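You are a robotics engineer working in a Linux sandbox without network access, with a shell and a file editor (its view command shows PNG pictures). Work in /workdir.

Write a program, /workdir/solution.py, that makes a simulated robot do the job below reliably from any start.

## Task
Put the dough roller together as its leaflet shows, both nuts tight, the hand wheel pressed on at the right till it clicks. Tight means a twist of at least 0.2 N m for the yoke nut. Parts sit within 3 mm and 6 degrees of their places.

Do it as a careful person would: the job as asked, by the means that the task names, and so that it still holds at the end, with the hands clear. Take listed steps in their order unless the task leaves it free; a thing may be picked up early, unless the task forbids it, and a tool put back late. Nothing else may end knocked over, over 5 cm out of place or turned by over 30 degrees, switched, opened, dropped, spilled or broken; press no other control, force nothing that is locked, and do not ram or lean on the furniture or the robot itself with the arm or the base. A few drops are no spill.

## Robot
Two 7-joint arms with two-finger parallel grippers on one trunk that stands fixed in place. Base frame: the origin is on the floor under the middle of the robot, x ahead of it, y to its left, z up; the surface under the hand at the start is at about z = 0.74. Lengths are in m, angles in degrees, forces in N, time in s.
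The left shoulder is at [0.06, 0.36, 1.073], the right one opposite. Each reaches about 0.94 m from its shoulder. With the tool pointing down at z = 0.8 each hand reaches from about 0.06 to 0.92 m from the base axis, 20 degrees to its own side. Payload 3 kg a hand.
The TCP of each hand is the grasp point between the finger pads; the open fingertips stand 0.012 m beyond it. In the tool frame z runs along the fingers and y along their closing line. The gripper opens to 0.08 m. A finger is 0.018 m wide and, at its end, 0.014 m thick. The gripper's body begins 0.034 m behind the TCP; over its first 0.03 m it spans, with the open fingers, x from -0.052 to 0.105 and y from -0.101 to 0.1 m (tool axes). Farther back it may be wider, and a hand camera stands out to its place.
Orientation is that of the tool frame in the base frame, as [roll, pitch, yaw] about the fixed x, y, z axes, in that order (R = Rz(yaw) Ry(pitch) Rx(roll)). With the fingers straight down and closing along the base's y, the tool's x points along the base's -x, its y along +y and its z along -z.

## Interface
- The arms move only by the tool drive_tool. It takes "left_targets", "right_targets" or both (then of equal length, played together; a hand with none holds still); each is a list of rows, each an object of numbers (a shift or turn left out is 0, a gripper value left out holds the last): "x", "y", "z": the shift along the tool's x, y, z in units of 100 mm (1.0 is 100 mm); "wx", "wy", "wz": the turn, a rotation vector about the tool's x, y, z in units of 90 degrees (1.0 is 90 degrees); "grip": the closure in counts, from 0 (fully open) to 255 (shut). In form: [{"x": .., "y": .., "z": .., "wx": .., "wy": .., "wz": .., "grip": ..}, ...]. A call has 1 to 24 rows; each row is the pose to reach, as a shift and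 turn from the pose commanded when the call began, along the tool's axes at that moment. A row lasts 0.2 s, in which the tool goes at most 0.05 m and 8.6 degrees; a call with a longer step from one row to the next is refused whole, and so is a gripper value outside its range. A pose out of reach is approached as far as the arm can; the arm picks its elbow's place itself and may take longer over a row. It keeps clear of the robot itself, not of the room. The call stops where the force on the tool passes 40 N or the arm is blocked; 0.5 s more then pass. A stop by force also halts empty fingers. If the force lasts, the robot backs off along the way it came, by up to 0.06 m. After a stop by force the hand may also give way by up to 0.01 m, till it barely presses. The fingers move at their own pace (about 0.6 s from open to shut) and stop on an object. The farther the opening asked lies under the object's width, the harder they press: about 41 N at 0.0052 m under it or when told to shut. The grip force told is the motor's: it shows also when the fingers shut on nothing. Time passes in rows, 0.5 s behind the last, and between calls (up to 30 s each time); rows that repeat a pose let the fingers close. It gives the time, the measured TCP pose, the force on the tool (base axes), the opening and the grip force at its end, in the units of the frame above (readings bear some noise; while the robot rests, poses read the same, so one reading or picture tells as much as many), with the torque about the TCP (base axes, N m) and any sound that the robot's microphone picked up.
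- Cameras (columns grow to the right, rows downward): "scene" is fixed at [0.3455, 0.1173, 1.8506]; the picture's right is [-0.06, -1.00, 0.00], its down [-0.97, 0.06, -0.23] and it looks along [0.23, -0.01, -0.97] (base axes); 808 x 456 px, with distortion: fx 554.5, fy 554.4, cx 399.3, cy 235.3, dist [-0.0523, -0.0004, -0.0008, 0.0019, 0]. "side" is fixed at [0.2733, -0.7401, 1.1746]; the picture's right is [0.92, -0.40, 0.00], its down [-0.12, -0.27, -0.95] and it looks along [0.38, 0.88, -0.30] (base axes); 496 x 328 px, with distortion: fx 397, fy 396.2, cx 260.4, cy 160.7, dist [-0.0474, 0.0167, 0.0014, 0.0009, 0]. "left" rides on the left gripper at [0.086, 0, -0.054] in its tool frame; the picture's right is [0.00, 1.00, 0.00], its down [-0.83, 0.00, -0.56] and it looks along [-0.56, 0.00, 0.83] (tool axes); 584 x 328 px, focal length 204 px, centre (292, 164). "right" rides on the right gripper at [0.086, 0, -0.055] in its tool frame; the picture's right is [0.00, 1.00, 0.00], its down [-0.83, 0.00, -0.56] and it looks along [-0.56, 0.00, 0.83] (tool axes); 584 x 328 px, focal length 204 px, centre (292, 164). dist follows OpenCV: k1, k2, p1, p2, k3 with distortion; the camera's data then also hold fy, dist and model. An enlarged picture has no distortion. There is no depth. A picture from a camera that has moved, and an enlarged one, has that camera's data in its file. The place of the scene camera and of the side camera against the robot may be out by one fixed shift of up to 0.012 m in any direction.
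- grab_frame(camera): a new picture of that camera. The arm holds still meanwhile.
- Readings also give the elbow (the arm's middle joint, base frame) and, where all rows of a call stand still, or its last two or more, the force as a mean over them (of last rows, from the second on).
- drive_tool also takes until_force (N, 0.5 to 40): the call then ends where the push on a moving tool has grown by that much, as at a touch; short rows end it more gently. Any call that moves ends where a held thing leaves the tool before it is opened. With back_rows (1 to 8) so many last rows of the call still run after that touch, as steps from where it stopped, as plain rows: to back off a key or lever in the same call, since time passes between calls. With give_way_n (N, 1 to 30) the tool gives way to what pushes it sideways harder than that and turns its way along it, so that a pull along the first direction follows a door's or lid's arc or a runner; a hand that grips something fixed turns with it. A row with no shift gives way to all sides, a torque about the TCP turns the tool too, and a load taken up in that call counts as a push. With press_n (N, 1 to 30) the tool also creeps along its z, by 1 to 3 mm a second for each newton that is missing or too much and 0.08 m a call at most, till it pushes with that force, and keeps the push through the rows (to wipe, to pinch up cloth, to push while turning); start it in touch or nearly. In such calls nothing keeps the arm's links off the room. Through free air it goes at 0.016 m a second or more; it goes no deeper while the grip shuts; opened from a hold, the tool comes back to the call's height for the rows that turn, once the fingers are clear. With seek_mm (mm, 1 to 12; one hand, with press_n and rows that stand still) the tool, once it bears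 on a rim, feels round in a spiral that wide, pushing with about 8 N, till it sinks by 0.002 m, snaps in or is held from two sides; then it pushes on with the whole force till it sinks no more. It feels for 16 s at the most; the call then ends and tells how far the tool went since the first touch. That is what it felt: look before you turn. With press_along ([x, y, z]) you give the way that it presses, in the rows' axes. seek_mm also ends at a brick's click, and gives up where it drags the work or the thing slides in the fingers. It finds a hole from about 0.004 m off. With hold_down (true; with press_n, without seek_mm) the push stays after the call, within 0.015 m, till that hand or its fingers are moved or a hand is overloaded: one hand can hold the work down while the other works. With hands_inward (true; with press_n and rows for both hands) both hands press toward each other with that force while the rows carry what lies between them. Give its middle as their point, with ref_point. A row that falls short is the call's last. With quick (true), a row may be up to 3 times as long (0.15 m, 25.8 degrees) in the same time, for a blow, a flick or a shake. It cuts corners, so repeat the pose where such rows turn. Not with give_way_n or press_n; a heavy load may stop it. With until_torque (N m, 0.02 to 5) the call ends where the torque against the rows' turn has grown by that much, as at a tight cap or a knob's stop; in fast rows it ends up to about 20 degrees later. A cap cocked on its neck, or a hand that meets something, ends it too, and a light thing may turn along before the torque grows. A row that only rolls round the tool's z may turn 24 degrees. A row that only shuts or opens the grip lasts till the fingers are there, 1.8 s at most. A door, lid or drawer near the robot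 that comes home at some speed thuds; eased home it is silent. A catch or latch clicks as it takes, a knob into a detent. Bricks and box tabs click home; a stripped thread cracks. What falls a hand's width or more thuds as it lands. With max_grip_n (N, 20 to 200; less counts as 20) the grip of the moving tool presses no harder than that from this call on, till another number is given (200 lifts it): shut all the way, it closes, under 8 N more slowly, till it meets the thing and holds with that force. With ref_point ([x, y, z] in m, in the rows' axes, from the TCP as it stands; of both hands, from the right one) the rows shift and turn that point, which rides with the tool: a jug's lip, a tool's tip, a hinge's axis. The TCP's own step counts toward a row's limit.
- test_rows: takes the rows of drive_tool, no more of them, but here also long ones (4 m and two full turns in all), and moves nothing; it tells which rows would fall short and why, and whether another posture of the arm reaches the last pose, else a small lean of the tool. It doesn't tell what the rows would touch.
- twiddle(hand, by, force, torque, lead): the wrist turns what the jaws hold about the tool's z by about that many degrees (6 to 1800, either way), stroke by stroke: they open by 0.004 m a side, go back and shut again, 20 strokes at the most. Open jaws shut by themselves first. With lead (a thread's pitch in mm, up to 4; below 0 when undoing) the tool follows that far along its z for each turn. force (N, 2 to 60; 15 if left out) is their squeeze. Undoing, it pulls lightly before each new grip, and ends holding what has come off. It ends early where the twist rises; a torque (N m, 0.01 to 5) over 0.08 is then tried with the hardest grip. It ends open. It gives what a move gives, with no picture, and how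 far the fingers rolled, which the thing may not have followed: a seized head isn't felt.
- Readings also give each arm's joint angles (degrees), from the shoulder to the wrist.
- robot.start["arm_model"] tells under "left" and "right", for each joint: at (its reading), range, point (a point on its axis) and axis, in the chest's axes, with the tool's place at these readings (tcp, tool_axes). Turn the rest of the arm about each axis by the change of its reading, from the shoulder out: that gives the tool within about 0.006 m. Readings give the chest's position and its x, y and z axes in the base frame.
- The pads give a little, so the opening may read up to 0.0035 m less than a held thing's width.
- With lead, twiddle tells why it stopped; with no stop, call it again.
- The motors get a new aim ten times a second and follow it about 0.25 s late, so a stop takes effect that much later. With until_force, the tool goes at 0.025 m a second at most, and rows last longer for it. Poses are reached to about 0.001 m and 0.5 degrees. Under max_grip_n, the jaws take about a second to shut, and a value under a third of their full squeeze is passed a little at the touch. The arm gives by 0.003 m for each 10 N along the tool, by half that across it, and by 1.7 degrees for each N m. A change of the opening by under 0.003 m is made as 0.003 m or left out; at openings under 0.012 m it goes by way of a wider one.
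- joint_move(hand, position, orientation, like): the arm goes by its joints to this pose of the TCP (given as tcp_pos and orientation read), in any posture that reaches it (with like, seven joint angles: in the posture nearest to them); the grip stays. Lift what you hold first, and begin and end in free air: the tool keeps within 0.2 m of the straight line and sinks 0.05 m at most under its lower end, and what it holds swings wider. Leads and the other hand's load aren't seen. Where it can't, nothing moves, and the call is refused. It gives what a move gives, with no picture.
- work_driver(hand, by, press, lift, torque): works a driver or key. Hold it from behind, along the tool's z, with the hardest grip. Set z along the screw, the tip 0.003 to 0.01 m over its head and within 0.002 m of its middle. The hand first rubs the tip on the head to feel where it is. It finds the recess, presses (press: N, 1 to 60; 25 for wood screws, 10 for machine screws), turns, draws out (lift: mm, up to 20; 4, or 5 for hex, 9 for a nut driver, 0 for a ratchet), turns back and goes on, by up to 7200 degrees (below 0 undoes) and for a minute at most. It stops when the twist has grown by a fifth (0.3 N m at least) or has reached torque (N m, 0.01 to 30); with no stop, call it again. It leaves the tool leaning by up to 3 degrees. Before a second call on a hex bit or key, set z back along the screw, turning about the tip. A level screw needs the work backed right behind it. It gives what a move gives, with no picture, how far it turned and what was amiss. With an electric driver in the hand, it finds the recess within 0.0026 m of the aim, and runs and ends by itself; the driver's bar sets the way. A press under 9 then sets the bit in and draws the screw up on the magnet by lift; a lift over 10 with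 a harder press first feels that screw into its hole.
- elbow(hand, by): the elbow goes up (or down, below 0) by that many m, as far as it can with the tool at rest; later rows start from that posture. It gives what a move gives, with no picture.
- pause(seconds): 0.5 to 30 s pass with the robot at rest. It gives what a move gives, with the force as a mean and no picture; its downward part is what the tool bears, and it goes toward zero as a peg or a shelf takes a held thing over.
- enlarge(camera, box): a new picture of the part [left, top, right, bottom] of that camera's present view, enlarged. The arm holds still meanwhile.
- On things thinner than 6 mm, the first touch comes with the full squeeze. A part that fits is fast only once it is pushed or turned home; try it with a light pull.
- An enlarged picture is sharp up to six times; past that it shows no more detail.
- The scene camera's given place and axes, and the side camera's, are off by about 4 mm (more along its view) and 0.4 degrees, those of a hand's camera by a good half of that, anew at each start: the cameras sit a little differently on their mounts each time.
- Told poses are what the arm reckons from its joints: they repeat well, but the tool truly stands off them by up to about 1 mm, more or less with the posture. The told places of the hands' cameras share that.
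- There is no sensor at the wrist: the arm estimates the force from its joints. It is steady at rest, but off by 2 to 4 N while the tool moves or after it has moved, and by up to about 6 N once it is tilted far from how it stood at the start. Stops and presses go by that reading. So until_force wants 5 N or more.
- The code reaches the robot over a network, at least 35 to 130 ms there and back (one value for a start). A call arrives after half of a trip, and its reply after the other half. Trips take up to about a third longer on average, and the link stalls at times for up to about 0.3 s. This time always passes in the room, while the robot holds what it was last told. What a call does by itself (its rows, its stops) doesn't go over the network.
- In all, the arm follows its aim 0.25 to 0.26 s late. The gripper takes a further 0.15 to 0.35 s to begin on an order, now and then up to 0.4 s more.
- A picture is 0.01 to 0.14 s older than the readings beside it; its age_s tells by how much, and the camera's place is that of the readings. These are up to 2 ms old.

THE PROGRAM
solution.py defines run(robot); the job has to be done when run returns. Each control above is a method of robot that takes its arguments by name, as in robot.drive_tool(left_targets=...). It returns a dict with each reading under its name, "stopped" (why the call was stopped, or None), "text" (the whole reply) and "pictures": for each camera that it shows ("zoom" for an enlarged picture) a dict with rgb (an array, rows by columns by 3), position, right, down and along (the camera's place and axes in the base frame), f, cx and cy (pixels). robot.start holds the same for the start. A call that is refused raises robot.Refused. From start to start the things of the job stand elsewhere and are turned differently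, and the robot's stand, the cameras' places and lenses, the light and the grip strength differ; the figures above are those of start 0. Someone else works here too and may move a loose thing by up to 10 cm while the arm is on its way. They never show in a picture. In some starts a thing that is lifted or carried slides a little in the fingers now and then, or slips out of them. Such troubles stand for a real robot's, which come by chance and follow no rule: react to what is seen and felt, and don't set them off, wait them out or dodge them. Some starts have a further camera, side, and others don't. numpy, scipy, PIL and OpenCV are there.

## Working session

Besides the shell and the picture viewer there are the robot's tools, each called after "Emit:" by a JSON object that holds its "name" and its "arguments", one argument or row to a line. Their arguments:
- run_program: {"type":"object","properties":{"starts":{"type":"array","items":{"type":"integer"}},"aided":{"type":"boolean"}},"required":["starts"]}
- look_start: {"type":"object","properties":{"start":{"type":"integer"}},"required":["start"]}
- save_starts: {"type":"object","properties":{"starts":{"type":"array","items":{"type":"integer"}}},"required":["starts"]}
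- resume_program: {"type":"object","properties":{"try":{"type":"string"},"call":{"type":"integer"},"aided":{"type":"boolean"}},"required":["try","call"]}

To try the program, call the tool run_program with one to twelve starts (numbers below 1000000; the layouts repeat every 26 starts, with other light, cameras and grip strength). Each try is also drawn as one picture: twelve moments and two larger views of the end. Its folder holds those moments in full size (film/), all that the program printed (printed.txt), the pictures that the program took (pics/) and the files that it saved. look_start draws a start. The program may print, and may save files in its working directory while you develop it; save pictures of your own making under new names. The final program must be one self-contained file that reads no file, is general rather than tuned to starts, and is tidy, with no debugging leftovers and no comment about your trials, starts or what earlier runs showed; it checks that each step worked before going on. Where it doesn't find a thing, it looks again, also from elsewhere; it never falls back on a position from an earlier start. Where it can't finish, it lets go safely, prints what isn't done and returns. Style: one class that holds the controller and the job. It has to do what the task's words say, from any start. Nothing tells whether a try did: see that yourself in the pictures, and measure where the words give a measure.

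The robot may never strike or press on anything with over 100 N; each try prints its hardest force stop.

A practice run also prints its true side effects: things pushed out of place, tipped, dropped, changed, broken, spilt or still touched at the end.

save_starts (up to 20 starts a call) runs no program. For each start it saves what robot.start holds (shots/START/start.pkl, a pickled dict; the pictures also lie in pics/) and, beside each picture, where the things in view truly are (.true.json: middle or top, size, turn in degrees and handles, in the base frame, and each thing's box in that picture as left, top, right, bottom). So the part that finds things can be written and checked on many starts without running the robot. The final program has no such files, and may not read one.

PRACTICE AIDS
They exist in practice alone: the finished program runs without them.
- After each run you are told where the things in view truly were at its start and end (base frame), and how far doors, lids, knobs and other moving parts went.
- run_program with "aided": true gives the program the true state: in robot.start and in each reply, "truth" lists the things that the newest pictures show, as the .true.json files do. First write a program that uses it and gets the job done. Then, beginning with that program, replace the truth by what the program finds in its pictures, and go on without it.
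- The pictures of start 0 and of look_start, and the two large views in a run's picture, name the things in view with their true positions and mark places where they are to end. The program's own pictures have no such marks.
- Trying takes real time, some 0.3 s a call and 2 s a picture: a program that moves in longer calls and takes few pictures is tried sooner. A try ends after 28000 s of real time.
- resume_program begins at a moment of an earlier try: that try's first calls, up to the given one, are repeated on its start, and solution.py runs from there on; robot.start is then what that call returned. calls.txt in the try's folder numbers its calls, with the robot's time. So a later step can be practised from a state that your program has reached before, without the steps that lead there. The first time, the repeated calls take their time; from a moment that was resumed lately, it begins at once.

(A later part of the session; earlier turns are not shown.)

```bash
cd /workdir; ls; wc -l src/*.py; cat build.sh
```

```text
build.sh
cal_left0.pkl
cams.py
dev.py
devlog.py
e1.py
e2.py
e3.py
e4.py
e5.py
e6.py
e7.py
e8.py
e9.py
ed.py
empty.py
emu.py
ex1.py
ex2.py
ex3.py
ex4.py
exlib.py
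g1.py
g1b.py
g2.py
geo.py
kin_test.py
lg.py
mont.py
off.py
pics
pm.py
runs
sf.py
shots
show.py
solution.py
src
start0
t1.py
t10.py
t11.py
t12.py
t13.py
t14.py
t15.py
t16.py
t17.py
t18.py
t19.py
t2.py
t3.py
t4.py
t5.py
t6.py
t7.py
t8.py
t9.py
t_kin.py
t_v1.py
t_v2.py
tmp
v
x1.py
x2.py
x3.py
x4.py
x5.py
   78 src/a_geometry.py
  230 src/b_shapes.py
  256 src/c_vision.py
  216 src/d_parts.py
  219 src/e_space.py
  155 src/f1_robot.py
  136 src/f2_find.py
  163 src/f3_plan.py
  241 src/f4_work.py
 1694 total
#!/bin/sh
# build.sh -> final ; build.sh x.py -> dev build with logging and x.py
cd /workdir
if [ -z "$1" ]; then cat src/*.py > solution.py; else cat src/*.py devlog.py "$@" > solution.py; fi
python3 -c "import ast;ast.parse(open('solution.py').read())"
```

```bash
cd /workdir; cat src/a_geometry.py src/b_shapes.py
```

```text
"""Assemble the dough roller as its leaflet shows.

Lengths are in mm and angles in degrees; poses are 4 x 4 matrices. Every part has an edge model
that is fitted to the hand cameras' pictures, and grasps are planned against a height map of what
stands on the table.
"""
from heapq import heappop, heappush
from itertools import chain, combinations, islice, product, takewhile
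from types import SimpleNamespace as Record

import cv2
import numpy as np
from scipy import fft
from scipy.linalg import block_diag, eigvalsh
from scipy.ndimage import gaussian_filter, maximum_filter1d
from scipy.spatial import KDTree
from scipy.spatial.transform import Rotation

# ---------------------------------------------------------------------------------------- poses

X, Y, Z = AXES = np.eye(3)
SAME = np.eye(4)
inv = np.linalg.inv
norm = np.linalg.norm


def pose(place=(0, 0, 0), axes=AXES):
    result = np.eye(4)
    result[:3, :3], result[:3, 3] = axes, place
    return result


def shift(x=0.0, y=0.0, z=0.0):
    return pose((x, y, z))


def turn(axis, angle):
    return pose(axes=cv2.Rodrigues(np.radians(angle) * np.asarray(axis, float))[0])


def motion(step):
    """The pose for a shift (first three values) and a rotation vector (last three)."""
    return pose(step[:3], turn(step[3:], 1.0)[:3, :3])


def step_of(move):
    return np.r_[move[:3, 3], Rotation.from_matrix(move[:3, :3]).as_rotvec(degrees=True)]


def gap(first, second):
    """Distance and angle between two poses."""
    step = step_of(inv(first) @ second)
    return norm(step[:3]), norm(step[3:])


def apply(where, points):
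    return np.asarray(points, float) @ where[:3, :3].T + where[:3, 3]


def unit(vectors):
    return vectors / (norm(vectors, axis=-1, keepdims=True) + 1e-9)


def dot(first, second):
    return (first * second).sum(-1)


def heading(vector):
    return np.degrees(np.arctan2(vector[1], vector[0]))


def wrap(angle):
    return (angle + 180) % 360 - 180


DOWN = turn(Y, 180)


# --------------------------------------------------------------------------------------- shapes
# A shape has edges (rows of point and direction), boxes (two corners) and rods (start, axis,
# radius, length). Boxes and rods hide edges and stand in the hand's way.

def line(start, end, spacing=1.5):
    start, end = np.array(start, float), np.array(end, float)
    length = norm(end - start)
    count = max(2, round(length / spacing))
    along = 0.7 + (length - 1.4) * (np.arange(count) + 0.5) / count
    direction = (end - start) / length
    return np.c_[start + along[:, None] * direction, np.tile(direction, (count, 1))]


def arc(centre, axis, radius, first=0, last=360, spacing=1.5):
    count = max(6, round(np.radians(last - first) * radius / spacing))
    angle = np.radians(first + (np.arange(count) + 0.5) / count * (last - first))[:, None]
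    u, v = AXES[(axis + 1) % 3], AXES[(axis + 2) % 3]
    return np.c_[centre + radius * (np.cos(angle) * u + np.sin(angle) * v),
                 np.cos(angle) * v - np.sin(angle) * u]


def corners(box):
    return np.array(list(product(*zip(*box))), float)


def outline(box, spacing=1.5):
    points = corners(box)
    return np.vstack([line(points[i], points[i | bit], spacing)
                      for i in range(8) for bit in (1, 2, 4) if not i & bit])


def shape(edges=(), boxes=(), rods=(), outlined=None):
    """The first `outlined` rods (all if None) also show their silhouettes."""
    boxes = np.sort(np.array(boxes, float).reshape(-1, 2, 3), axis=1)
    rods = [(np.array(start, float), *rest) for start, *rest in rods]
    ends = [corners(box) for box in boxes]
    for start, axis, radius, length in rods:
        across = radius * (1 - AXES[axis])
        ends.append(np.array([start - across, start + across + length * AXES[axis]]))
    ends = np.vstack(ends)
    bounds = np.array([ends.min(0), ends.max(0)])
    return Record(edges=np.vstack([np.empty((0, 6)), *edges]), boxes=boxes, rods=rods,
                  outlined=rods[:outlined], bounds=bounds, radius=norm(ends, axis=1).max())


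SIGNS = list(product((-1, 1), repeat=2))
SLOT_X, SLOT_Z = 75.0, 44.7
PIN_Y, PILLAR_Z, PIN_Z, STUD_Z = 19.2, 110.6, 122.0, 132.0
POST_X, POST_Y, POST_Z, POST_PIN_Z = 52.0, 48.0, 77.7, 89.0
BEARING_H, SPACER_H, YOKE_H, NUT_H, CHUTE_H = 22.0, 36.6, 12.0, 14.0, 14.0
STUB_START, STUB_END, HUB_X, RIM_X = 90.0, 108.0, -11.8, 7.5
BOARD_SIZE = np.array([760.0, 340.0, 12.0])
BASE_CORNER = np.array([94.6, 74.4, 14.0])


def frame_shape():
    """Origin under the base; the studs are at the back (+y) and the wheel goes to the right (+x)."""
    boxes = [[(*-BASE_CORNER[:2], 1.5), BASE_CORNER]]
    edges, rods = [outline(boxes[0], 4)], []
    for i, j in SIGNS:
        pillar = [(i * 69, j * 12.5, 14), (i * 81, j * 26, PILLAR_Z)]
        post = [(i * 46.2, j * 32.2, 14), (i * 57.7, j * 63.7, POST_Z)]
        boxes += [pillar, post, [(i * 69, 0, 14), (i * 81, j * 12.5, SLOT_Z)]]
        upright = outline(pillar, 2.5)
        edges += [upright[(abs(upright[:, 1]) > 13) | (upright[:, 2] > SLOT_Z)], outline(post, 2.5),
                  line((i * (SLOT_X + 6 * j), -12.5, SLOT_Z), (i * (SLOT_X + 6 * j), 12.5, SLOT_Z))]
        for foot, top in (((i * SLOT_X, j * PIN_Y, PILLAR_Z), STUD_Z if j > 0 else PIN_Z),
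                          ((i * POST_X, j * POST_Y, POST_Z), POST_PIN_Z)):
            rods.append((foot, 2, 3.0, top - foot[2] - 1))
            edges.append(arc((*foot[:2], top), 2, 2.0))
    return shape(edges, boxes, rods)


def block_shape(height, grooved):
    """An H-shaped block that slides between two pillars, with grooves in the given end faces."""
    top, groove = height / 2, 6.2
    floor = -top + groove * (-1 in grooved)
    boxes, edges = [[(-6.9, -11.7, floor), (6.9, 11.7, top - groove)]], []
    for i, j in SIGNS:
        boxes += [[(i * 6.9, j * groove, -top), (i * 11.85, j * 16.9, top)],
                  [(0, j * groove, -top), (i * 6.9, j * 11.7, top)],
                  [(i * 6.9, 0, floor), (i * 11.85, j * groove, top - groove)]]
        path = [(0, 11.7), (6.9, 11.7), (6.9, 16.9), (11.85, 16.9)]
        edges += [line((i * x, j * y, -top), (i * x, j * y, top)) for x, y in path[1:]]
        for end in (-1, 1):
            rim = path + ([(11.85, groove), (0, groove)] if end in grooved else [(11.85, 0)])
            points = [(i * x, j * y, end * top) for x, y in rim]
            edges += [line(a, b) for a, b in zip(points, points[1:])]
    for i, end in product((-1, 1), grooved):
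        edges.append(arc((i * 11.85, 0, end * (top + 0.3)), 0, groove + 0.1, 95 + 90 * end, 265 + 90 * end))
    return shape(edges, boxes)


def roller_shape(stub):
    rods = [((-61, 0, 0), 0, 18.0, 122), ((-89.5, 0, 0), 0, 6.0, 28.5), ((61, 0, 0), 0, 6.0, 28.5)]
    edges = [arc((i * x, 0, 0), 0, radius) for i in (-1, 1) for x, radius in ((60.7, 18), (62, 16.7), (89.7, 5.7))]
    if stub:
        rods.append(((89.5, 0, 0), 0, 4.9, STUB_END - STUB_START))
        edges.append(arc((STUB_END - 0.5, 0, 0), 0, 4.7))
    return shape(edges, rods=rods)


def yoke_shape():
    box = [(-9.7, -30, -YOKE_H / 2), (9.7, 30, YOKE_H / 2)]
    holes = [arc((0, j * PIN_Y, k * YOKE_H / 2), 2, 3.65, spacing=0.8) for j, k in SIGNS]
    return shape([outline(box), *holes], [box])


def nut_shape():
    edges = [arc((0, 0, k * z), 2, radius, spacing=spacing) for k in (-1, 1)
             for z, radius, spacing in ((7, 13.25, 1.2), (7, 4.1, 0.8), (6, 14.0, 2.0))]
    return shape(edges, rods=[((0, 0, -6), 2, 14.0, 12), ((0, 0, -7), 2, 13.2, NUT_H)], outlined=1)


def chute_shape():
    low, plate = -CHUTE_H / 2, 2.8 - CHUTE_H / 2
    boxes, edges = [[(-45.1, -27.9, low), (45.1, 27.9, plate)]], []
    for i in (-1, 1):
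        boxes.append([(i * 45.1, -27.9, low), (i * 59, 27.9, -low)])
        edges += [outline(boxes[-1], 2), line((i * 45.1, -27.9, plate), (i * 45.1, 27.9, plate), 2),
                  line((-45.1, i * 27.9, plate), (45.1, i * 27.9, plate), 2),
                  *(arc((i * POST_X, 0, z), 2, 3.7, spacing=1.0) for z in (low, -low))]
    return shape(edges, boxes)


def wheel_shape():
    """Axis along x, the handle on the +x side at +y. A ring of short rods stands for the rim."""
    rods = [((HUB_X, 0, 0), 0, 12.0, RIM_X - HUB_X), ((13, 35, 0), 0, 5.5, 15), ((RIM_X, 35, 0), 0, 4.0, 23.5)]
    rods += [((-RIM_X, 36 * np.cos(a), 36 * np.sin(a)), 0, 3.6, 15) for a in np.radians(range(0, 360, 9))]
    edges = [arc((x, 0, 0), 0, radius) for x in (HUB_X, RIM_X) for radius in (12.0, 5.45)]
    edges += [arc((i * x, 0, 0), 0, radius, spacing=2.5)
              for i in (-1, 1) for x, radius in ((5.5, 40.0), (7.55, 38.0), (7.55, 32.0))]
    return shape([*edges, arc((31, 35, 0), 0, 4.0)], rods=rods, outlined=2)


def board_shape():
    """Origin in the middle of the top; +y is the back. Chocks and a cradle hold rollers and wheel."""
    top = [(*-BOARD_SIZE[:2] / 2, -BOARD_SIZE[2]), (*BOARD_SIZE[:2] / 2, 0)]
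    chocks = [[(-275 + i * 44, y + j * 13, 0), (-275 + i * 57, y + j * 22, 8)] for y in (50, 120) for i, j in SIGNS]
    cradle = [[(336 + i * 8, 64, 0), (336 + i * 16, 138, 23)] for i in (-1, 1)]
    cradle += [[(320, 101 + j * 27, 0), (352, 101 + j * 37, 23)] for j in (-1, 1)]
    edges = outline(top, 10)
    return shape([edges[edges[:, 2] == 0]], [top, *chocks, *cradle])


def leaflet_shape(margin=0.0):
    """A leaning sheet with a printed grid, the origin in the middle of its foot; steps fill it out."""
    lines = [((-210, up), (210, up)) for up in (0, 93, 176, 260, 297)] + [((x, 0), (x, 297)) for x in (-210, -101, 210)]
    lines += [((0, 93), (0, 260)), ((101, 93), (101, 260)), ((50, 8), (50, 93))]
    sheet = shift(0, 6, 5) @ turn(X, 60)
    steps = [[(-210 - margin, 9.3 * k - 3, 0), (210 + margin, 200 + margin, 16.1 * k + 4)] for k in range(17)]
    return shape([line(*apply(sheet, np.c_[ends, (0, 0)]), 4) for ends in lines], steps)


def finger_shape(width):
    """Both fingers in the tool frame, at the given opening."""
    slices = ((9, 0, 14, -7, 12), (10, 8, 19, -13, -6), (10.5, 12, 23.5, -19, -13), (10.5, 12, 26.5, -34, -19))
    return shape(boxes=[[(-x, j * (width / 2 + near), low), (x, j * (width / 2 + far), high)]
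                        for j in (-1, 1) for x, near, far, low, high in slices])


def pad_shape(width):
    """The edges of the black finger pads that face the hand's camera."""
    paths = [((8.75, 9.5, -5.5), (8.75, 9.5, 7)), ((-8, 7.8, -6.5), (8, 7.8, -6.5)), ((8.75, 1, 9.3), (8.75, 9, 9.3)),
             ((8.75, 1, -5.7), (8.75, 9, -5.7)), ((-8.75, 1, -5.7), (-8.75, 8, -5.7))]
    return shape([line(*(path + Y * width / 2) * (1, j, 1), 0.4) for path in paths for j in (-1, 1)], HOUSING.boxes)


# The gripper's body, the block on its back, its camera with the bracket, and the wrist.
PALM = shape(boxes=[[(-21, -101, -60), (21, 101, -35)], [(-29, -101, -150), (29, 101, -60)],
                    [(-51, -21, -86), (-27, 21, -49)], [(76, -13, -84), (101, 13, -49)],
                    [(101, -13, -84), (111, 13, -57)], [(28, -6, -104), (80, 6, -68)],
                    [(-46, -46, -210), (46, 46, -105)]])
HOUSING = shape(boxes=PALM.boxes[:2])


def solids(body, where):
    """The corners of boxes that together fill a body."""
    boxes = list(body.boxes)
    for start, axis, radius, length in body.rods:
        for angle in np.radians((15, 35, 55, 75)):
            half = radius * 1.06 * (np.cos(angle) * AXES[axis - 1] + np.sin(angle) * AXES[axis - 2])
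            boxes.append([start - half, start + half + length * AXES[axis]])
    return apply(where, np.array(boxes)[:, list(product((0, 1), repeat=3)), (0, 1, 2)])


def hidden(body, points, eye):
    """Which points the body hides from the eye, all in the body's own frame."""
    rays = eye - points + 1e-9
    low = (body.boxes[:, 0, None] + 0.15 - points) / rays
    high = (body.boxes[:, 1, None] - 0.15 - points) / rays
    enter, leave = np.minimum(low, high).max(2), np.maximum(low, high).min(2)
    result = ((enter < leave) & (leave > 0) & (enter < 1)).any(0)
    for start, axis, radius, length in body.rods:
        offset, across = points - start, 1 - AXES[axis]
        a, b = rays ** 2 @ across, (offset * rays) @ across
        spread = b * b - a * (offset ** 2 @ across - (radius - 0.15) ** 2)
        root = np.sqrt(np.maximum(spread, 0))
        ends = (np.array([[0.15], [length - 0.15]]) - offset[:, axis]) / rays[:, axis]
        enter, leave = np.maximum((-b - root) / a, ends.min(0)), np.minimum((root - b) / a, ends.max(0))
        result |= (enter < leave) & (leave > 0) & (enter < 1)
    return result


def touches(body, points, margin):
    """Whether any of the points, in the body's own frame, lies in it or this close to it."""
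    points = points[((points > body.bounds[0] - margin) & (points < body.bounds[1] + margin)).all(1)]
    hits = [((points > low - margin) & (points < high + margin)).all(1) for low, high in body.boxes]
    for start, axis, radius, length in body.rods:
        offset = points - start
        hits.append((offset ** 2 @ (1 - AXES[axis]) < (radius + margin) ** 2)
                    & (abs(offset[:, axis] - length / 2) < length / 2 + margin))
    return np.any(hits)


def seen_edges(body, eye):
    """The edges and silhouettes that show from the eye, in the body's own frame."""
    edges = [body.edges]
    for start, axis, radius, length in body.outlined:
        toward = (eye - start) * (1 - AXES[axis])
        distance = max(norm(toward), radius)
        toward, ratio = toward / distance, radius / distance
        aside = np.cross(AXES[axis], toward) * np.sqrt(1 - ratio ** 2)
        for side in (-1, 1):
            foot = start + radius * (ratio * toward + side * aside)
            edges.append(line(foot, foot + length * AXES[axis], 1.5 + length / 100))
    edges = np.vstack(edges)
    return edges[~hidden(body, edges[:, :3], eye)]
```

```bash
cd /workdir; cat src/d_parts.py src/e_space.py
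```

```text
# ---------------------------------------------------------------------------------------- parts
# A grasp is the tool's pose in the part's frame, the width between the pads, a cost, and whether
# the part can be fitted with it or only be moved about.

def pinches(width, closing, leans, backs=(0,), places=(SAME,), cost=0.0, fits=True):
    """Grasps that close along the part's x or y, leaning about that line, either way round."""
    across = turn(Z, 90) if closing is X else SAME
    return [(place @ across @ turn(Y, lean) @ shift(z=back) @ turn(Z, flip) @ DOWN, width, cost + 0.15 * rank, fits)
            for place in places for lean in leans for rank, back in enumerate(backs) for flip in (0, 180)]


def grasp_set(grasps, play=0.0, lifts=True):
    """With `play` the part may turn in the fingers, which then shut by so much more."""
    tools, widths, costs, fits = (np.array([grasp[k] for grasp in grasps]) for k in range(4))
    return Record(tools=tools.reshape(-1, 4, 4), widths=widths, costs=costs, fits=fits.astype(bool), play=play, lifts=lifts)


def block_grasps(height):
    rise = height / 2 - 9
    around = np.arange(-180, 180, 7.5)
    return [*pinches(24, X, np.arange(-30, 31, 7.5), (9,), [shift(z=rise)]),
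            *pinches(24, X, np.arange(150, 211, 7.5), (9,), [shift(z=-rise)]),
            *pinches(24, X, around, (5, 9), cost=0.5), *pinches(34, Y, around, (5, 9), cost=0.5, fits=False)]


def roller_grasps():
    """A roller that is held near its end is only moved about."""
    rolls = [*ROLLS, turn(X, -21), turn(X, 21)]
    return [grasp for x in (0, -12, 12, -24, 24, -36, 36, -50, 50) for grasp in pinches(
        36, Y, LEANS, (2, 7) if abs(x) < 40 else (4, 7, 9.5), [shift(x) @ roll for roll in rolls], abs(x) / 12, abs(x) < 40)]


def drag_grasps(what):
    """By a journal or the stub, for pulling a roller along its axis."""
    ends = [(x, 12) for x in (-82, -74, 74, 82)] + [(99, 10)] * (what is DRIVE)
    return grasp_set([grasp for x, width in ends for grasp in pinches(
        width, Y, range(-35, 36, 7), (4, 8), [shift(x) @ turn(X, roll) for roll in range(-28, 29, 7)], fits=False)], 2, False)


def rough_grasps(what, where):
    """From above in any direction, for shifting a part that cannot be taken by its faces."""
    points = apply(where, corners(what.shape.bounds))
    places = [shift(*where[:2, 3], points[:, 2].max() - 6) @ turn(Z, yaw) for yaw in range(0, 180, 12)]
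    widths = [np.ptp(points @ place[:3, 1]) for place in places]
    return grasp_set([grasp for place, width in zip(places, widths) if width < 64 for grasp in pinches(
        width, Y, LEANS + (-40, 40), (2, 8, 11), [inv(where) @ place], (width - min(widths)) / 10, False)],
        max(widths) - np.ptp(what.shape.bounds, axis=0).min())


def yoke_grasps():
    faces = [SAME, turn(Y, 180)]
    return [*pinches(60, Y, np.arange(-60, 61, 7.5), (8, 10, 12), faces), *pinches(20, X, LEANS, (8, 10), faces, 0.5)]


def nut_grasps():
    """Only an upright hand can spin a nut."""
    sides = [turn(Z, angle) for angle in range(0, 180, 20)]
    return [*pinches(28, Y, (0,), (8, 10), sides), *pinches(28, Y, (-12, 12, -24, 24), (8, 10), sides, fits=False)]


def chute_grasps():
    return [*pinches(14, X, LEANS, (9.3, 11, 12.5), [shift(x, y) for x in (-52, 52) for y in (0, -9, 9, -16, 16)]),
            *pinches(56, Y, LEANS, (7.5, 10), [shift(x) for x in (-50, 50)], 0.5, fits=False)]


def wheel_grasps():
    """By the handle, or by the faces of the rim with the fingers pointing at the hub or past it."""
    return [*pinches(11, Y, range(-40, 41, 8), (5, 8), [shift(22, 35) @ turn(X, roll) for roll in range(-45, 46, 15)]),
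            *pinches(15, X, range(-50, 51, 10), (3,), [turn(X, a) @ shift(z=37) for a in range(0, 360, 10)])]


def kind(name, body, seats=(), grasps=(), alike=(SAME,), rests=(SAME,), twins=(), tilts=((SAME, 0),),
         entry=0.0, way=Z, stop=0, spin=None, fall=0, yellow=np.empty((0, 3))):
    """What is known of a kind of thing.

    seats: its places on the frame. alike: turns with which it fits there as well. rests: the ways
    in which it can lie, the right way up first. twins: turns that hardly change its look. tilts:
    how it may be held as it is laid down, with costs. entry: how far from its seat it meets its
    guides. way: the side from which it comes. stop: how far from its seat a thread or catch may
    hold it up. spin: the axis about which it is round. fall: how far it may slide down by itself.
    yellow: points where it is painted so.
    """
    return Record(name=name, shape=body, seats=seats, grasps=grasp_set(grasps), alike=alike, rests=rests,
                  twins=twins, tilts=tilts, entry=entry, way=way, stop=stop, spin=spin, fall=fall, yellow=yellow)


def both_sides(y, z):
    return [shift(x, y, z) for x in (-SLOT_X, SLOT_X)]


LEANS = (0, -8, 8, -16, 16, -24, 24, -32, 32)
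HALF_TURN = [SAME, turn(Z, 180)]
ANY_HALF_TURN = [*HALF_TURN, turn(X, 180), turn(Y, 180)]
ROLLS = [turn(X, roll) for roll in (0, -6, 6, -12, 12, -18, 18)]
FACES = [SAME, turn(X, 180), turn(Y, 90), turn(Y, -90), turn(X, 90), turn(X, -90)]
TIPPING = [(SAME, 0), *((turn(axis, angle), abs(angle) / 6) for axis in (X, Y) for angle in (-15, -7.5, 7.5, 15))]
ROLLING = [(roll, 0) for roll in ROLLS]
TIPS = [turn(Z, angle) @ turn(X, 22) @ turn(Z, -angle) for angle in range(0, 360, 45)]
FLAT, LOOSE = (3, 0.7, 0.4, 4), (3, 3, 6, 6)
DRIVE_Z = SLOT_Z + BEARING_H
PRESSURE_Z = DRIVE_Z + SPACER_H

BOARD = kind("board", board_shape())
LEAFLET = kind("leaflet", leaflet_shape())
LEAFLET_ZONE = leaflet_shape(100)
FRAME = kind("frame", frame_shape(), twins=HALF_TURN[1:])
TOWERS, CHOCKS = (shape(boxes=body.boxes[1:], rods=body.rods) for body in (FRAME.shape, BOARD.shape))
BEARING = kind("bearing", block_shape(BEARING_H, (1,)), both_sides(0, SLOT_Z + BEARING_H / 2),
               block_grasps(BEARING_H), HALF_TURN, FACES, [turn(X, 180)], TIPPING, PILLAR_Z - SLOT_Z, fall=42)
DRIVE = kind("drive roller", roller_shape(True), [shift(z=DRIVE_Z)], roller_grasps(), ROLLS, twins=HALF_TURN[1:],
             tilts=ROLLING, entry=PILLAR_Z - DRIVE_Z + 6, spin=X, fall=4)
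SPACER = kind("spacer", block_shape(SPACER_H, (-1, 1)), both_sides(0, DRIVE_Z + SPACER_H / 2),
              block_grasps(SPACER_H), ANY_HALF_TURN, FACES, (), TIPPING, PILLAR_Z - DRIVE_Z, fall=12)
PRESSURE = kind("pressure roller", roller_shape(False), [shift(z=PRESSURE_Z)], roller_grasps(),
                [roll @ flip for roll in ROLLS for flip in HALF_TURN], tilts=ROLLING, entry=18, spin=X)
YOKE = kind("yoke", yoke_shape(), both_sides(0, PILLAR_Z + YOKE_H / 2), yoke_grasps(), ANY_HALF_TURN,
            FACES[:4], (), TIPPING, STUD_Z - PILLAR_Z)
NUT = kind("nut", nut_shape(), both_sides(PIN_Y, PILLAR_Z + YOKE_H + NUT_H / 2), nut_grasps(),
           [turn(Z, angle) for angle in range(0, 360, 20)], entry=STUD_Z - PILLAR_Z - YOKE_H, stop=7.8, spin=Z)
CHUTE = kind("chute", chute_shape(), [shift(0, y, POST_Z + CHUTE_H / 2) for y in (-POST_Y, POST_Y)],
             chute_grasps(), HALF_TURN, twins=[turn(X, 180)], entry=POST_PIN_Z - POST_Z, fall=3)
WHEEL = kind("hand wheel", wheel_shape(), [shift(STUB_START - HUB_X, 0, DRIVE_Z)], wheel_grasps(),
             [turn(X, angle) for angle in range(-210, 31, 5)], [SAME, turn(Y, -90)],
             [flip @ turn(X, angle) for flip in HALF_TURN for angle in range(0, 360, 9)], entry=STUB_END - STUB_START,
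             way=X, stop=10, yellow=line((12, 35, 0), (30, 35, 0))[:, :3])
STEPS = [BEARING, DRIVE, SPACER, PRESSURE, YOKE, NUT, CHUTE, WHEEL]


RACKS = {DRIVE.name: (-275, 120, 20), PRESSURE.name: (-275, 50, 20), WHEEL.name: (336, 101, 40)}
BY_SIZE = [DRIVE, PRESSURE, CHUTE, WHEEL, YOKE, SPACER, BEARING, NUT]


def part(what, where):
    """A part on the table; `seat` is its pose on the frame once it is there."""
    return Record(kind=what, where=where, seat=None)


def height_range(body, where):
    """The lowest and highest z of a body."""
    heights = [apply(where, corners(box))[:, 2] for box in body.boxes]
    for start, axis, radius, length in body.rods:
        ends = apply(where, [start, start + length * AXES[axis]])[:, 2]
        swell = radius * np.sqrt(max(0, 1 - where[2, axis] ** 2))
        heights += [ends - swell, ends + swell]
    heights = np.concatenate(heights)
    return heights.min(), heights.max()


def resting(body, axes, place, level):
    """The pose with these axes at this place that just touches a level surface."""
    where = pose((*place[:2], 0), axes[:3, :3])
    return shift(z=level - height_range(body, where)[0]) @ where


def misturn(what, where):
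    """The angle by which a part lying so has to be tipped to be the right way up."""
    return np.degrees(np.arccos(np.clip(max((where @ alike)[2, 2] for alike in what.alike), -1, 1)))


def rest_of(what, where):
    return max(what.rests, key=lambda rest: rest[2, :3] @ where[2, :3])


def better_rests(item):
    """The ways of lying that are clearly nearer to the right way up."""
    return [rest for rest in item.kind.rests if misturn(item.kind, rest) < misturn(item.kind, item.where) - 45]


def settled(what, where, level):
    """How a part that is let go in this pose comes to lie on a level surface."""
    rest = rest_of(what, where)
    return resting(what.shape, turn(Z, heading((where @ inv(rest))[:2, 0])) @ rest, where[:2, 3], level)


def lyings(what, place, level, grain, tips=(SAME,)):
    """The ways in which a part can lie at a place, leaving out those that look alike."""
    faces = {tuple(abs(rest[2, :3]).round()): rest for rest in reversed(what.rests)}.values()
    yaws = np.arange(0, 1 if what is NUT else 180, np.degrees(3 * grain / what.shape.radius))
    return [resting(what.shape, tip @ turn(Z, yaw) @ face, place, level) for tip in tips for face in faces for yaw in yaws]


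def grounded(picture, what, where, level_at):
    """Slide a pose along the line of sight till the part rests on what is under it."""
    if what.spin is X:
        where = where @ turn(X, -np.degrees(np.arctan2(where[2, 1], where[2, 2])))
    height = resting(what.shape, where, where[:2, 3], level_at(where[:3, 3]))[2, 3]
    return pose(on_level(picture, project(picture, where[:3, 3])[0], height), where[:3, :3])


def best_twin(pictures, seen, slack, others):
    """Decide between a sighting and the turns of it that look much the same."""
    twins = [sighting(pictures, seen.kind, seen.where @ twin, others) for twin in seen.kind.twins]
    guesses = [twin.where for twin in sorted(twins, key=lambda twin: -twin.evidence)[:2]]
    return refit(pictures, seen.kind, [seen.where, *guesses], slack, others, (1.5, 0.8))


def recognise(picture, what, rough, level_at, others):
    """Work out how a part lies, flat or else tipped, that is thought to be near a rough pose."""
    grain, place, sightings = max(0.9, what.shape.radius / 45), rough[:3, 3], []
    for tips, slack in (([SAME], FLAT), (TIPS, LOOSE)):
        matches = scan(picture, what.shape, lyings(what, place, level_at(place), grain, tips), 20, grain)
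        guesses = [grounded(picture, what, guess, level_at) for guess in (rough, *distinct(matches, 8, 2.5))]
        sightings.append(best_twin([picture], refit([picture], what, guesses, slack, others), slack, others))
        if sightings[0].share > 0.6:
            break
    return clearly_better(sightings[0], sightings[-1])


def convincing(picture, seen):
    """Enough of the part shows, only spacers are blue, and the drive roller has its stub."""
    if seen.kind is DRIVE:
        return seen.share > 0.27 and seen.evidence > max(40, sighting([picture], PRESSURE, seen.where).evidence)
    if seen.share < (0.22 if seen.evidence > 80 else 0.36):
        return False
    red, _, blue = np.median(colours(picture, edge_pixels(picture, seen.kind.shape, seen.where)[0]), axis=0)
    return seen.kind not in (BEARING, SPACER) or (blue > red) == (seen.kind is SPACER)
# ----------------------------------------------------------------------------------- free space

MAP_SIZE = 1400
MARGINS = (1, 2, 4, 7)
CROWDING = np.array([3.0, 1.0, 0.3, 0.0])


def height_map(middle, level, bodies):
    """Heights on a 1 mm grid, once for each margin that is kept round things."""
    origin = np.round(middle[:2]) - MAP_SIZE / 2
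    heights = np.full((MAP_SIZE, MAP_SIZE), level, np.float32)
    for box in sorted((box for body in bodies for box in solids(*body)), key=lambda box: box[:, 2].max()):
        paint(heights, box[:, :2] - origin, box[:, 2].max())
    discs = [cv2.getStructuringElement(cv2.MORPH_ELLIPSE, (2 * margin + 1,) * 2) for margin in MARGINS]
    return Record(origin=origin, heights=cv2.merge([cv2.dilate(heights, disc) for disc in discs]))


def clearances(ground, points):
    """For each point and each margin, how far the point is above what stands under it."""
    cells = np.clip(np.round(points[:, :2] - ground.origin), 0, MAP_SIZE - 1).astype(int)
    return points[:, 2:] - ground.heights[cells[:, 1], cells[:, 0]]


def headroom(ground, points):
    return clearances(ground, points).min(0)


def crowding(ground, points, spare=0.0):
    """The cost of having points there, and by how much of `spare` they are best raised."""
    lifts = np.maximum(1.1 - headroom(ground, points), 0)
    costs = np.where(lifts <= spare, CROWDING + lifts / 8, np.inf)
    return costs.min(), lifts[costs.argmin()]


def skin(boxes, spacing):
    """Points all over the faces of boxes."""
    points = []
    for low, high in boxes:
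        ticks = [np.linspace(a, b, int(np.ceil((b - a) / spacing)) + 1) for a, b in zip(low, high)]
        grid = np.stack(np.meshgrid(*ticks), -1).reshape(-1, 3)
        points.append(grid[((grid == low) | (grid == high)).any(1)])
    return np.vstack(points)


PALM_SKIN = skin(PALM.boxes + np.array([[-1.0], [1.0]]), 6.5)
FINGER_SKIN = skin(finger_shape(0).boxes[:4], 3.5)
HAND_CORNERS = np.vstack([corners(box) for box in (*PALM.boxes, *finger_shape(20).boxes)])


def hand_points(*widths):
    fingers = np.vstack([FINGER_SKIN - Y * width / 2 for width in widths])
    return np.vstack([PALM_SKIN, fingers, fingers * (1, -1, 1)])


def lowest(tools):
    """The height of the hand's lowest corner at tool poses."""
    return (tools[..., 2, :3] @ HAND_CORNERS.T).min(-1) + tools[..., 2, 3]


def backed_off(tool, distance):
    """The tool raised as steeply as it can be with something between its fingers."""
    return pose(unit(Z - tool[:3, 1] * tool[2, 1]) * distance) @ tool


def hand_way(tool, width, room):
    """Points that the hand sweeps as it comes to a pose, opened by `room`, and closes."""
    points = hand_points(width, width + room)
    return np.vstack([apply(backed_off(tool, distance), points) for distance in ((0, 25) if abs(tool[2, 1]) > 0.03 else (0,))])


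def varied(moves):
    """Pass over moves that are much like an earlier one."""
    passed = []
    for move in islice(moves, 400):
        tool = move.goal @ move.grasp
        if not any(other.arm is move.arm and gap(other.grasp, move.grasp)[1] < 14
                   and np.less(gap(other.goal @ other.grasp, tool), (50, 25)).all() for other in passed):
            passed.append(move)
            yield move


def thinned(poses, count):
    return [poses[index] for index in np.unique(np.linspace(0, len(poses) - 1, count).round().astype(int))]


def ranked(costs, surcharge, limit=4000):
    """Yield (total, index, details) by rising total; surcharges are worked out only as needed."""
    queue = []
    for index in np.argsort(costs)[:limit]:
        while queue and queue[0][0] <= costs[index]:
            yield heappop(queue)
        extra, details = surcharge(index)
        if np.isfinite(extra):
            heappush(queue, (costs[index] + extra, index, details))
    yield from sorted(queue)


# ----------------------------------------------------------------------------------------- arms

def tool_of(reading, name):
    return pose(np.array(reading[name + "_tcp_pos"]) * 1000,
                Rotation.from_euler("xyz", reading[name + "_orientation"], degrees=True).as_matrix())


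def camera_of(start, name):
    """A camera's lens and its pose on what it is mounted on; `trim` corrects that pose."""
    data = start["pictures"][name]
    carrier = SAME if name == "scene" else tool_of(start, name)
    return Record(name=name, mount=inv(carrier) @ view_of(data), trim=SAME, f=data["f"],
                  centre=np.array([data["cx"], data["cy"]]), barrel=data.get("dist", [0])[0],
                  size=np.array(data["rgb"].shape[1::-1]))


def arm_of(start, name):
    """An arm's camera, its links, its wrist's range, and what it holds by which grasp."""
    model = start["arm_model"][name]
    points = np.array(model["point"]) * 1000
    side = 1 if name == "left" else -1
    hand = np.array(model["tcp"]) * 1000 - points[5]
    drop = hand @ model["tool_axes"][2]
    shoulder = points[0] + np.array(start["chest position"]) * 1000
    perches = [pose(shoulder + Z * 100) @ turn(Z, -side * angle) @ shift(275) @ DOWN for angle in range(-12, 85, 12)]
    return Record(**vars(camera_of(start, name)), shoulder=shoulder, perches=perches, home=perches[0],
                  upper=norm(points[3] - points[0]), fore=norm(points[5] - points[3]), drop=drop,
                  crank=np.sqrt(hand @ hand - drop ** 2), twists=np.sort(side * np.array(model["range"][6])),
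                  aim=tool_of(start, name), holds=None, grasp=None, width=0.0)


def shade(arm, tool, eye, points):
    """The share of the points that an arm with its tool upright hides from the eye."""
    wrist = tool[:3, 3] + Z * 260
    limbs = np.array([wrist - Z * 200, wrist - Z * 100, wrist, (wrist + arm.shoulder + Z * 330) / 2])
    return (norm(np.cross(limbs[:, None] - eye, unit(points - eye)), axis=2) < 115).any(0).mean()


def posture(arm, tools):
    """The arm's stretch, wrist bend and hand twist at tool poses, with the elbow up."""
    along = tools[..., :3, 2]
    hub = tools[..., :3, 3] - arm.drop * along - arm.shoulder
    forearm = unit(hub)
    for _ in range(4):
        outward = unit(forearm - along * dot(forearm, along)[..., None])
        wrist = hub - arm.crank * outward
        stretch = norm(wrist, axis=-1, keepdims=True)
        way = wrist / stretch
        near = (arm.upper ** 2 - arm.fore ** 2 + stretch ** 2) / (2 * stretch)
        elbow = near * way + np.sqrt(np.maximum(arm.upper ** 2 - near ** 2, 0)) * unit(Z - way * way[..., 2:])
        forearm = unit(wrist - elbow)
    twist = np.degrees(np.arctan2(dot(outward, tools[..., :3, 1]), -dot(outward, tools[..., :3, 0])))
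    middle = arm.twists.mean()
    return stretch[..., 0], np.degrees(np.arccos(dot(forearm, along))), middle + wrap(-twist - middle)


def strain(arm, tools):
    """How awkward tool poses are for an arm; infinite where they are out of reach."""
    stretch, bend, twist = posture(arm, tools)
    spare = np.minimum(twist - arm.twists[0], arm.twists[1] - twist)
    cost = (np.maximum(stretch - 660, 0) ** 2 / 800 + np.maximum(270 - stretch, 0) / 25
            + np.maximum(45 - spare, 0) / 15 + np.maximum(35 - bend, 0) / 10 + (1 + tools[..., 2, 2]) * 4)
    possible = (stretch > 190) & (stretch < arm.upper + arm.fore - 9) & (spare > 8) & (bend > 12)
    return np.where(possible & (tools[..., 2, 2] < -0.4), cost, np.inf)


def yaw_and_lean(tool):
    """Split the tool's attitude into a turn about the vertical and a lean in the turned axes."""
    lean = unit(np.cross(-Z, tool[:3, 2])) * np.degrees(np.arccos(np.clip(-tool[2, 2], -1, 1)))
    yaw = heading(-(turn(lean, -1.0) @ tool)[:2, 0])
    return yaw, turn(Z, -yaw)[:3, :3] @ lean


def sweep(arm, start, goal):
    """Poses from over the start to over the goal, round the shoulder and the wrist's stop."""
    (yaw0, lean0), (yaw1, lean1) = yaw_and_lean(start), yaw_and_lean(goal)
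    swing = wrap(heading(goal[:3, 3] - arm.shoulder) - heading(start[:3, 3] - arm.shoulder))
    expected = swing + posture(arm, goal)[2] - posture(arm, start)[2]
    yaw1 = yaw0 + expected + wrap(yaw1 - yaw0 - expected)
    first, last = start[:3, 3], goal[:3, 3]
    radii = [norm((end - arm.shoulder)[:2]) for end in (first, last)]
    count = int(max(norm(last - first) / 30, abs(yaw1 - yaw0) / 7.5, norm(lean1 - lean0) / 6)) + 1
    poses = []
    for share in np.linspace(0, 1, count + 1):
        place = first + share * (last - first)
        out = (place - arm.shoulder)[:2]
        place[:2] += out * max(0, min(340, np.interp(share, (0, 1), radii)) / norm(out) - 1)
        attitude = turn(Z, yaw0 + share * (yaw1 - yaw0)) @ turn(lean0 + share * (lean1 - lean0), 1.0) @ DOWN
        poses.append(pose(place, attitude[:3, :3]))
    return poses


def route(arm, start, goal, ground, points, height=20):
    """A way to the goal on which the points (tool frame) stay this high over everything."""
    poses = sweep(arm, start, goal)
    lifts = np.array([max(0, height - headroom(ground, apply(tool, points))[-1]) for tool in poses])
    lifts = maximum_filter1d(lifts, 3)
    lifts = np.minimum(np.maximum.accumulate(lifts), np.maximum.accumulate(lifts[::-1])[::-1])
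    return [*(shift(z=lift) @ tool for lift, tool in zip(lifts, poses)), goal]


def in_steps(start, poses, stride, swivel=8.0):
    """Fill in poses so that no step is longer than a row may be."""
    steps = []
    for goal in poses:
        move = step_of(inv(start) @ goal)
        count = int(np.ceil(max(norm(move[:3]) / stride, norm(move[3:]) / swivel) - 1e-3))
        steps += [start @ motion(move * (k + 1) / count) for k in range(count)]
        start = goal
    return steps


def rows_for(start, poses):
    """Rows for the robot's controls; turns carry on past half a revolution."""
    rows, last = [], np.zeros(3)
    for goal in poses:
        step = step_of(inv(start) @ goal)
        last = min((step[3:] + unit(step[3:]) * more for more in (0, -360, 360)), key=lambda way: norm(way - last))
        rows.append(dict(zip(("x", "y", "z", "wx", "wy", "wz"), map(float, (*step[:3] / 100, *last / 90)))))
    return rows
```

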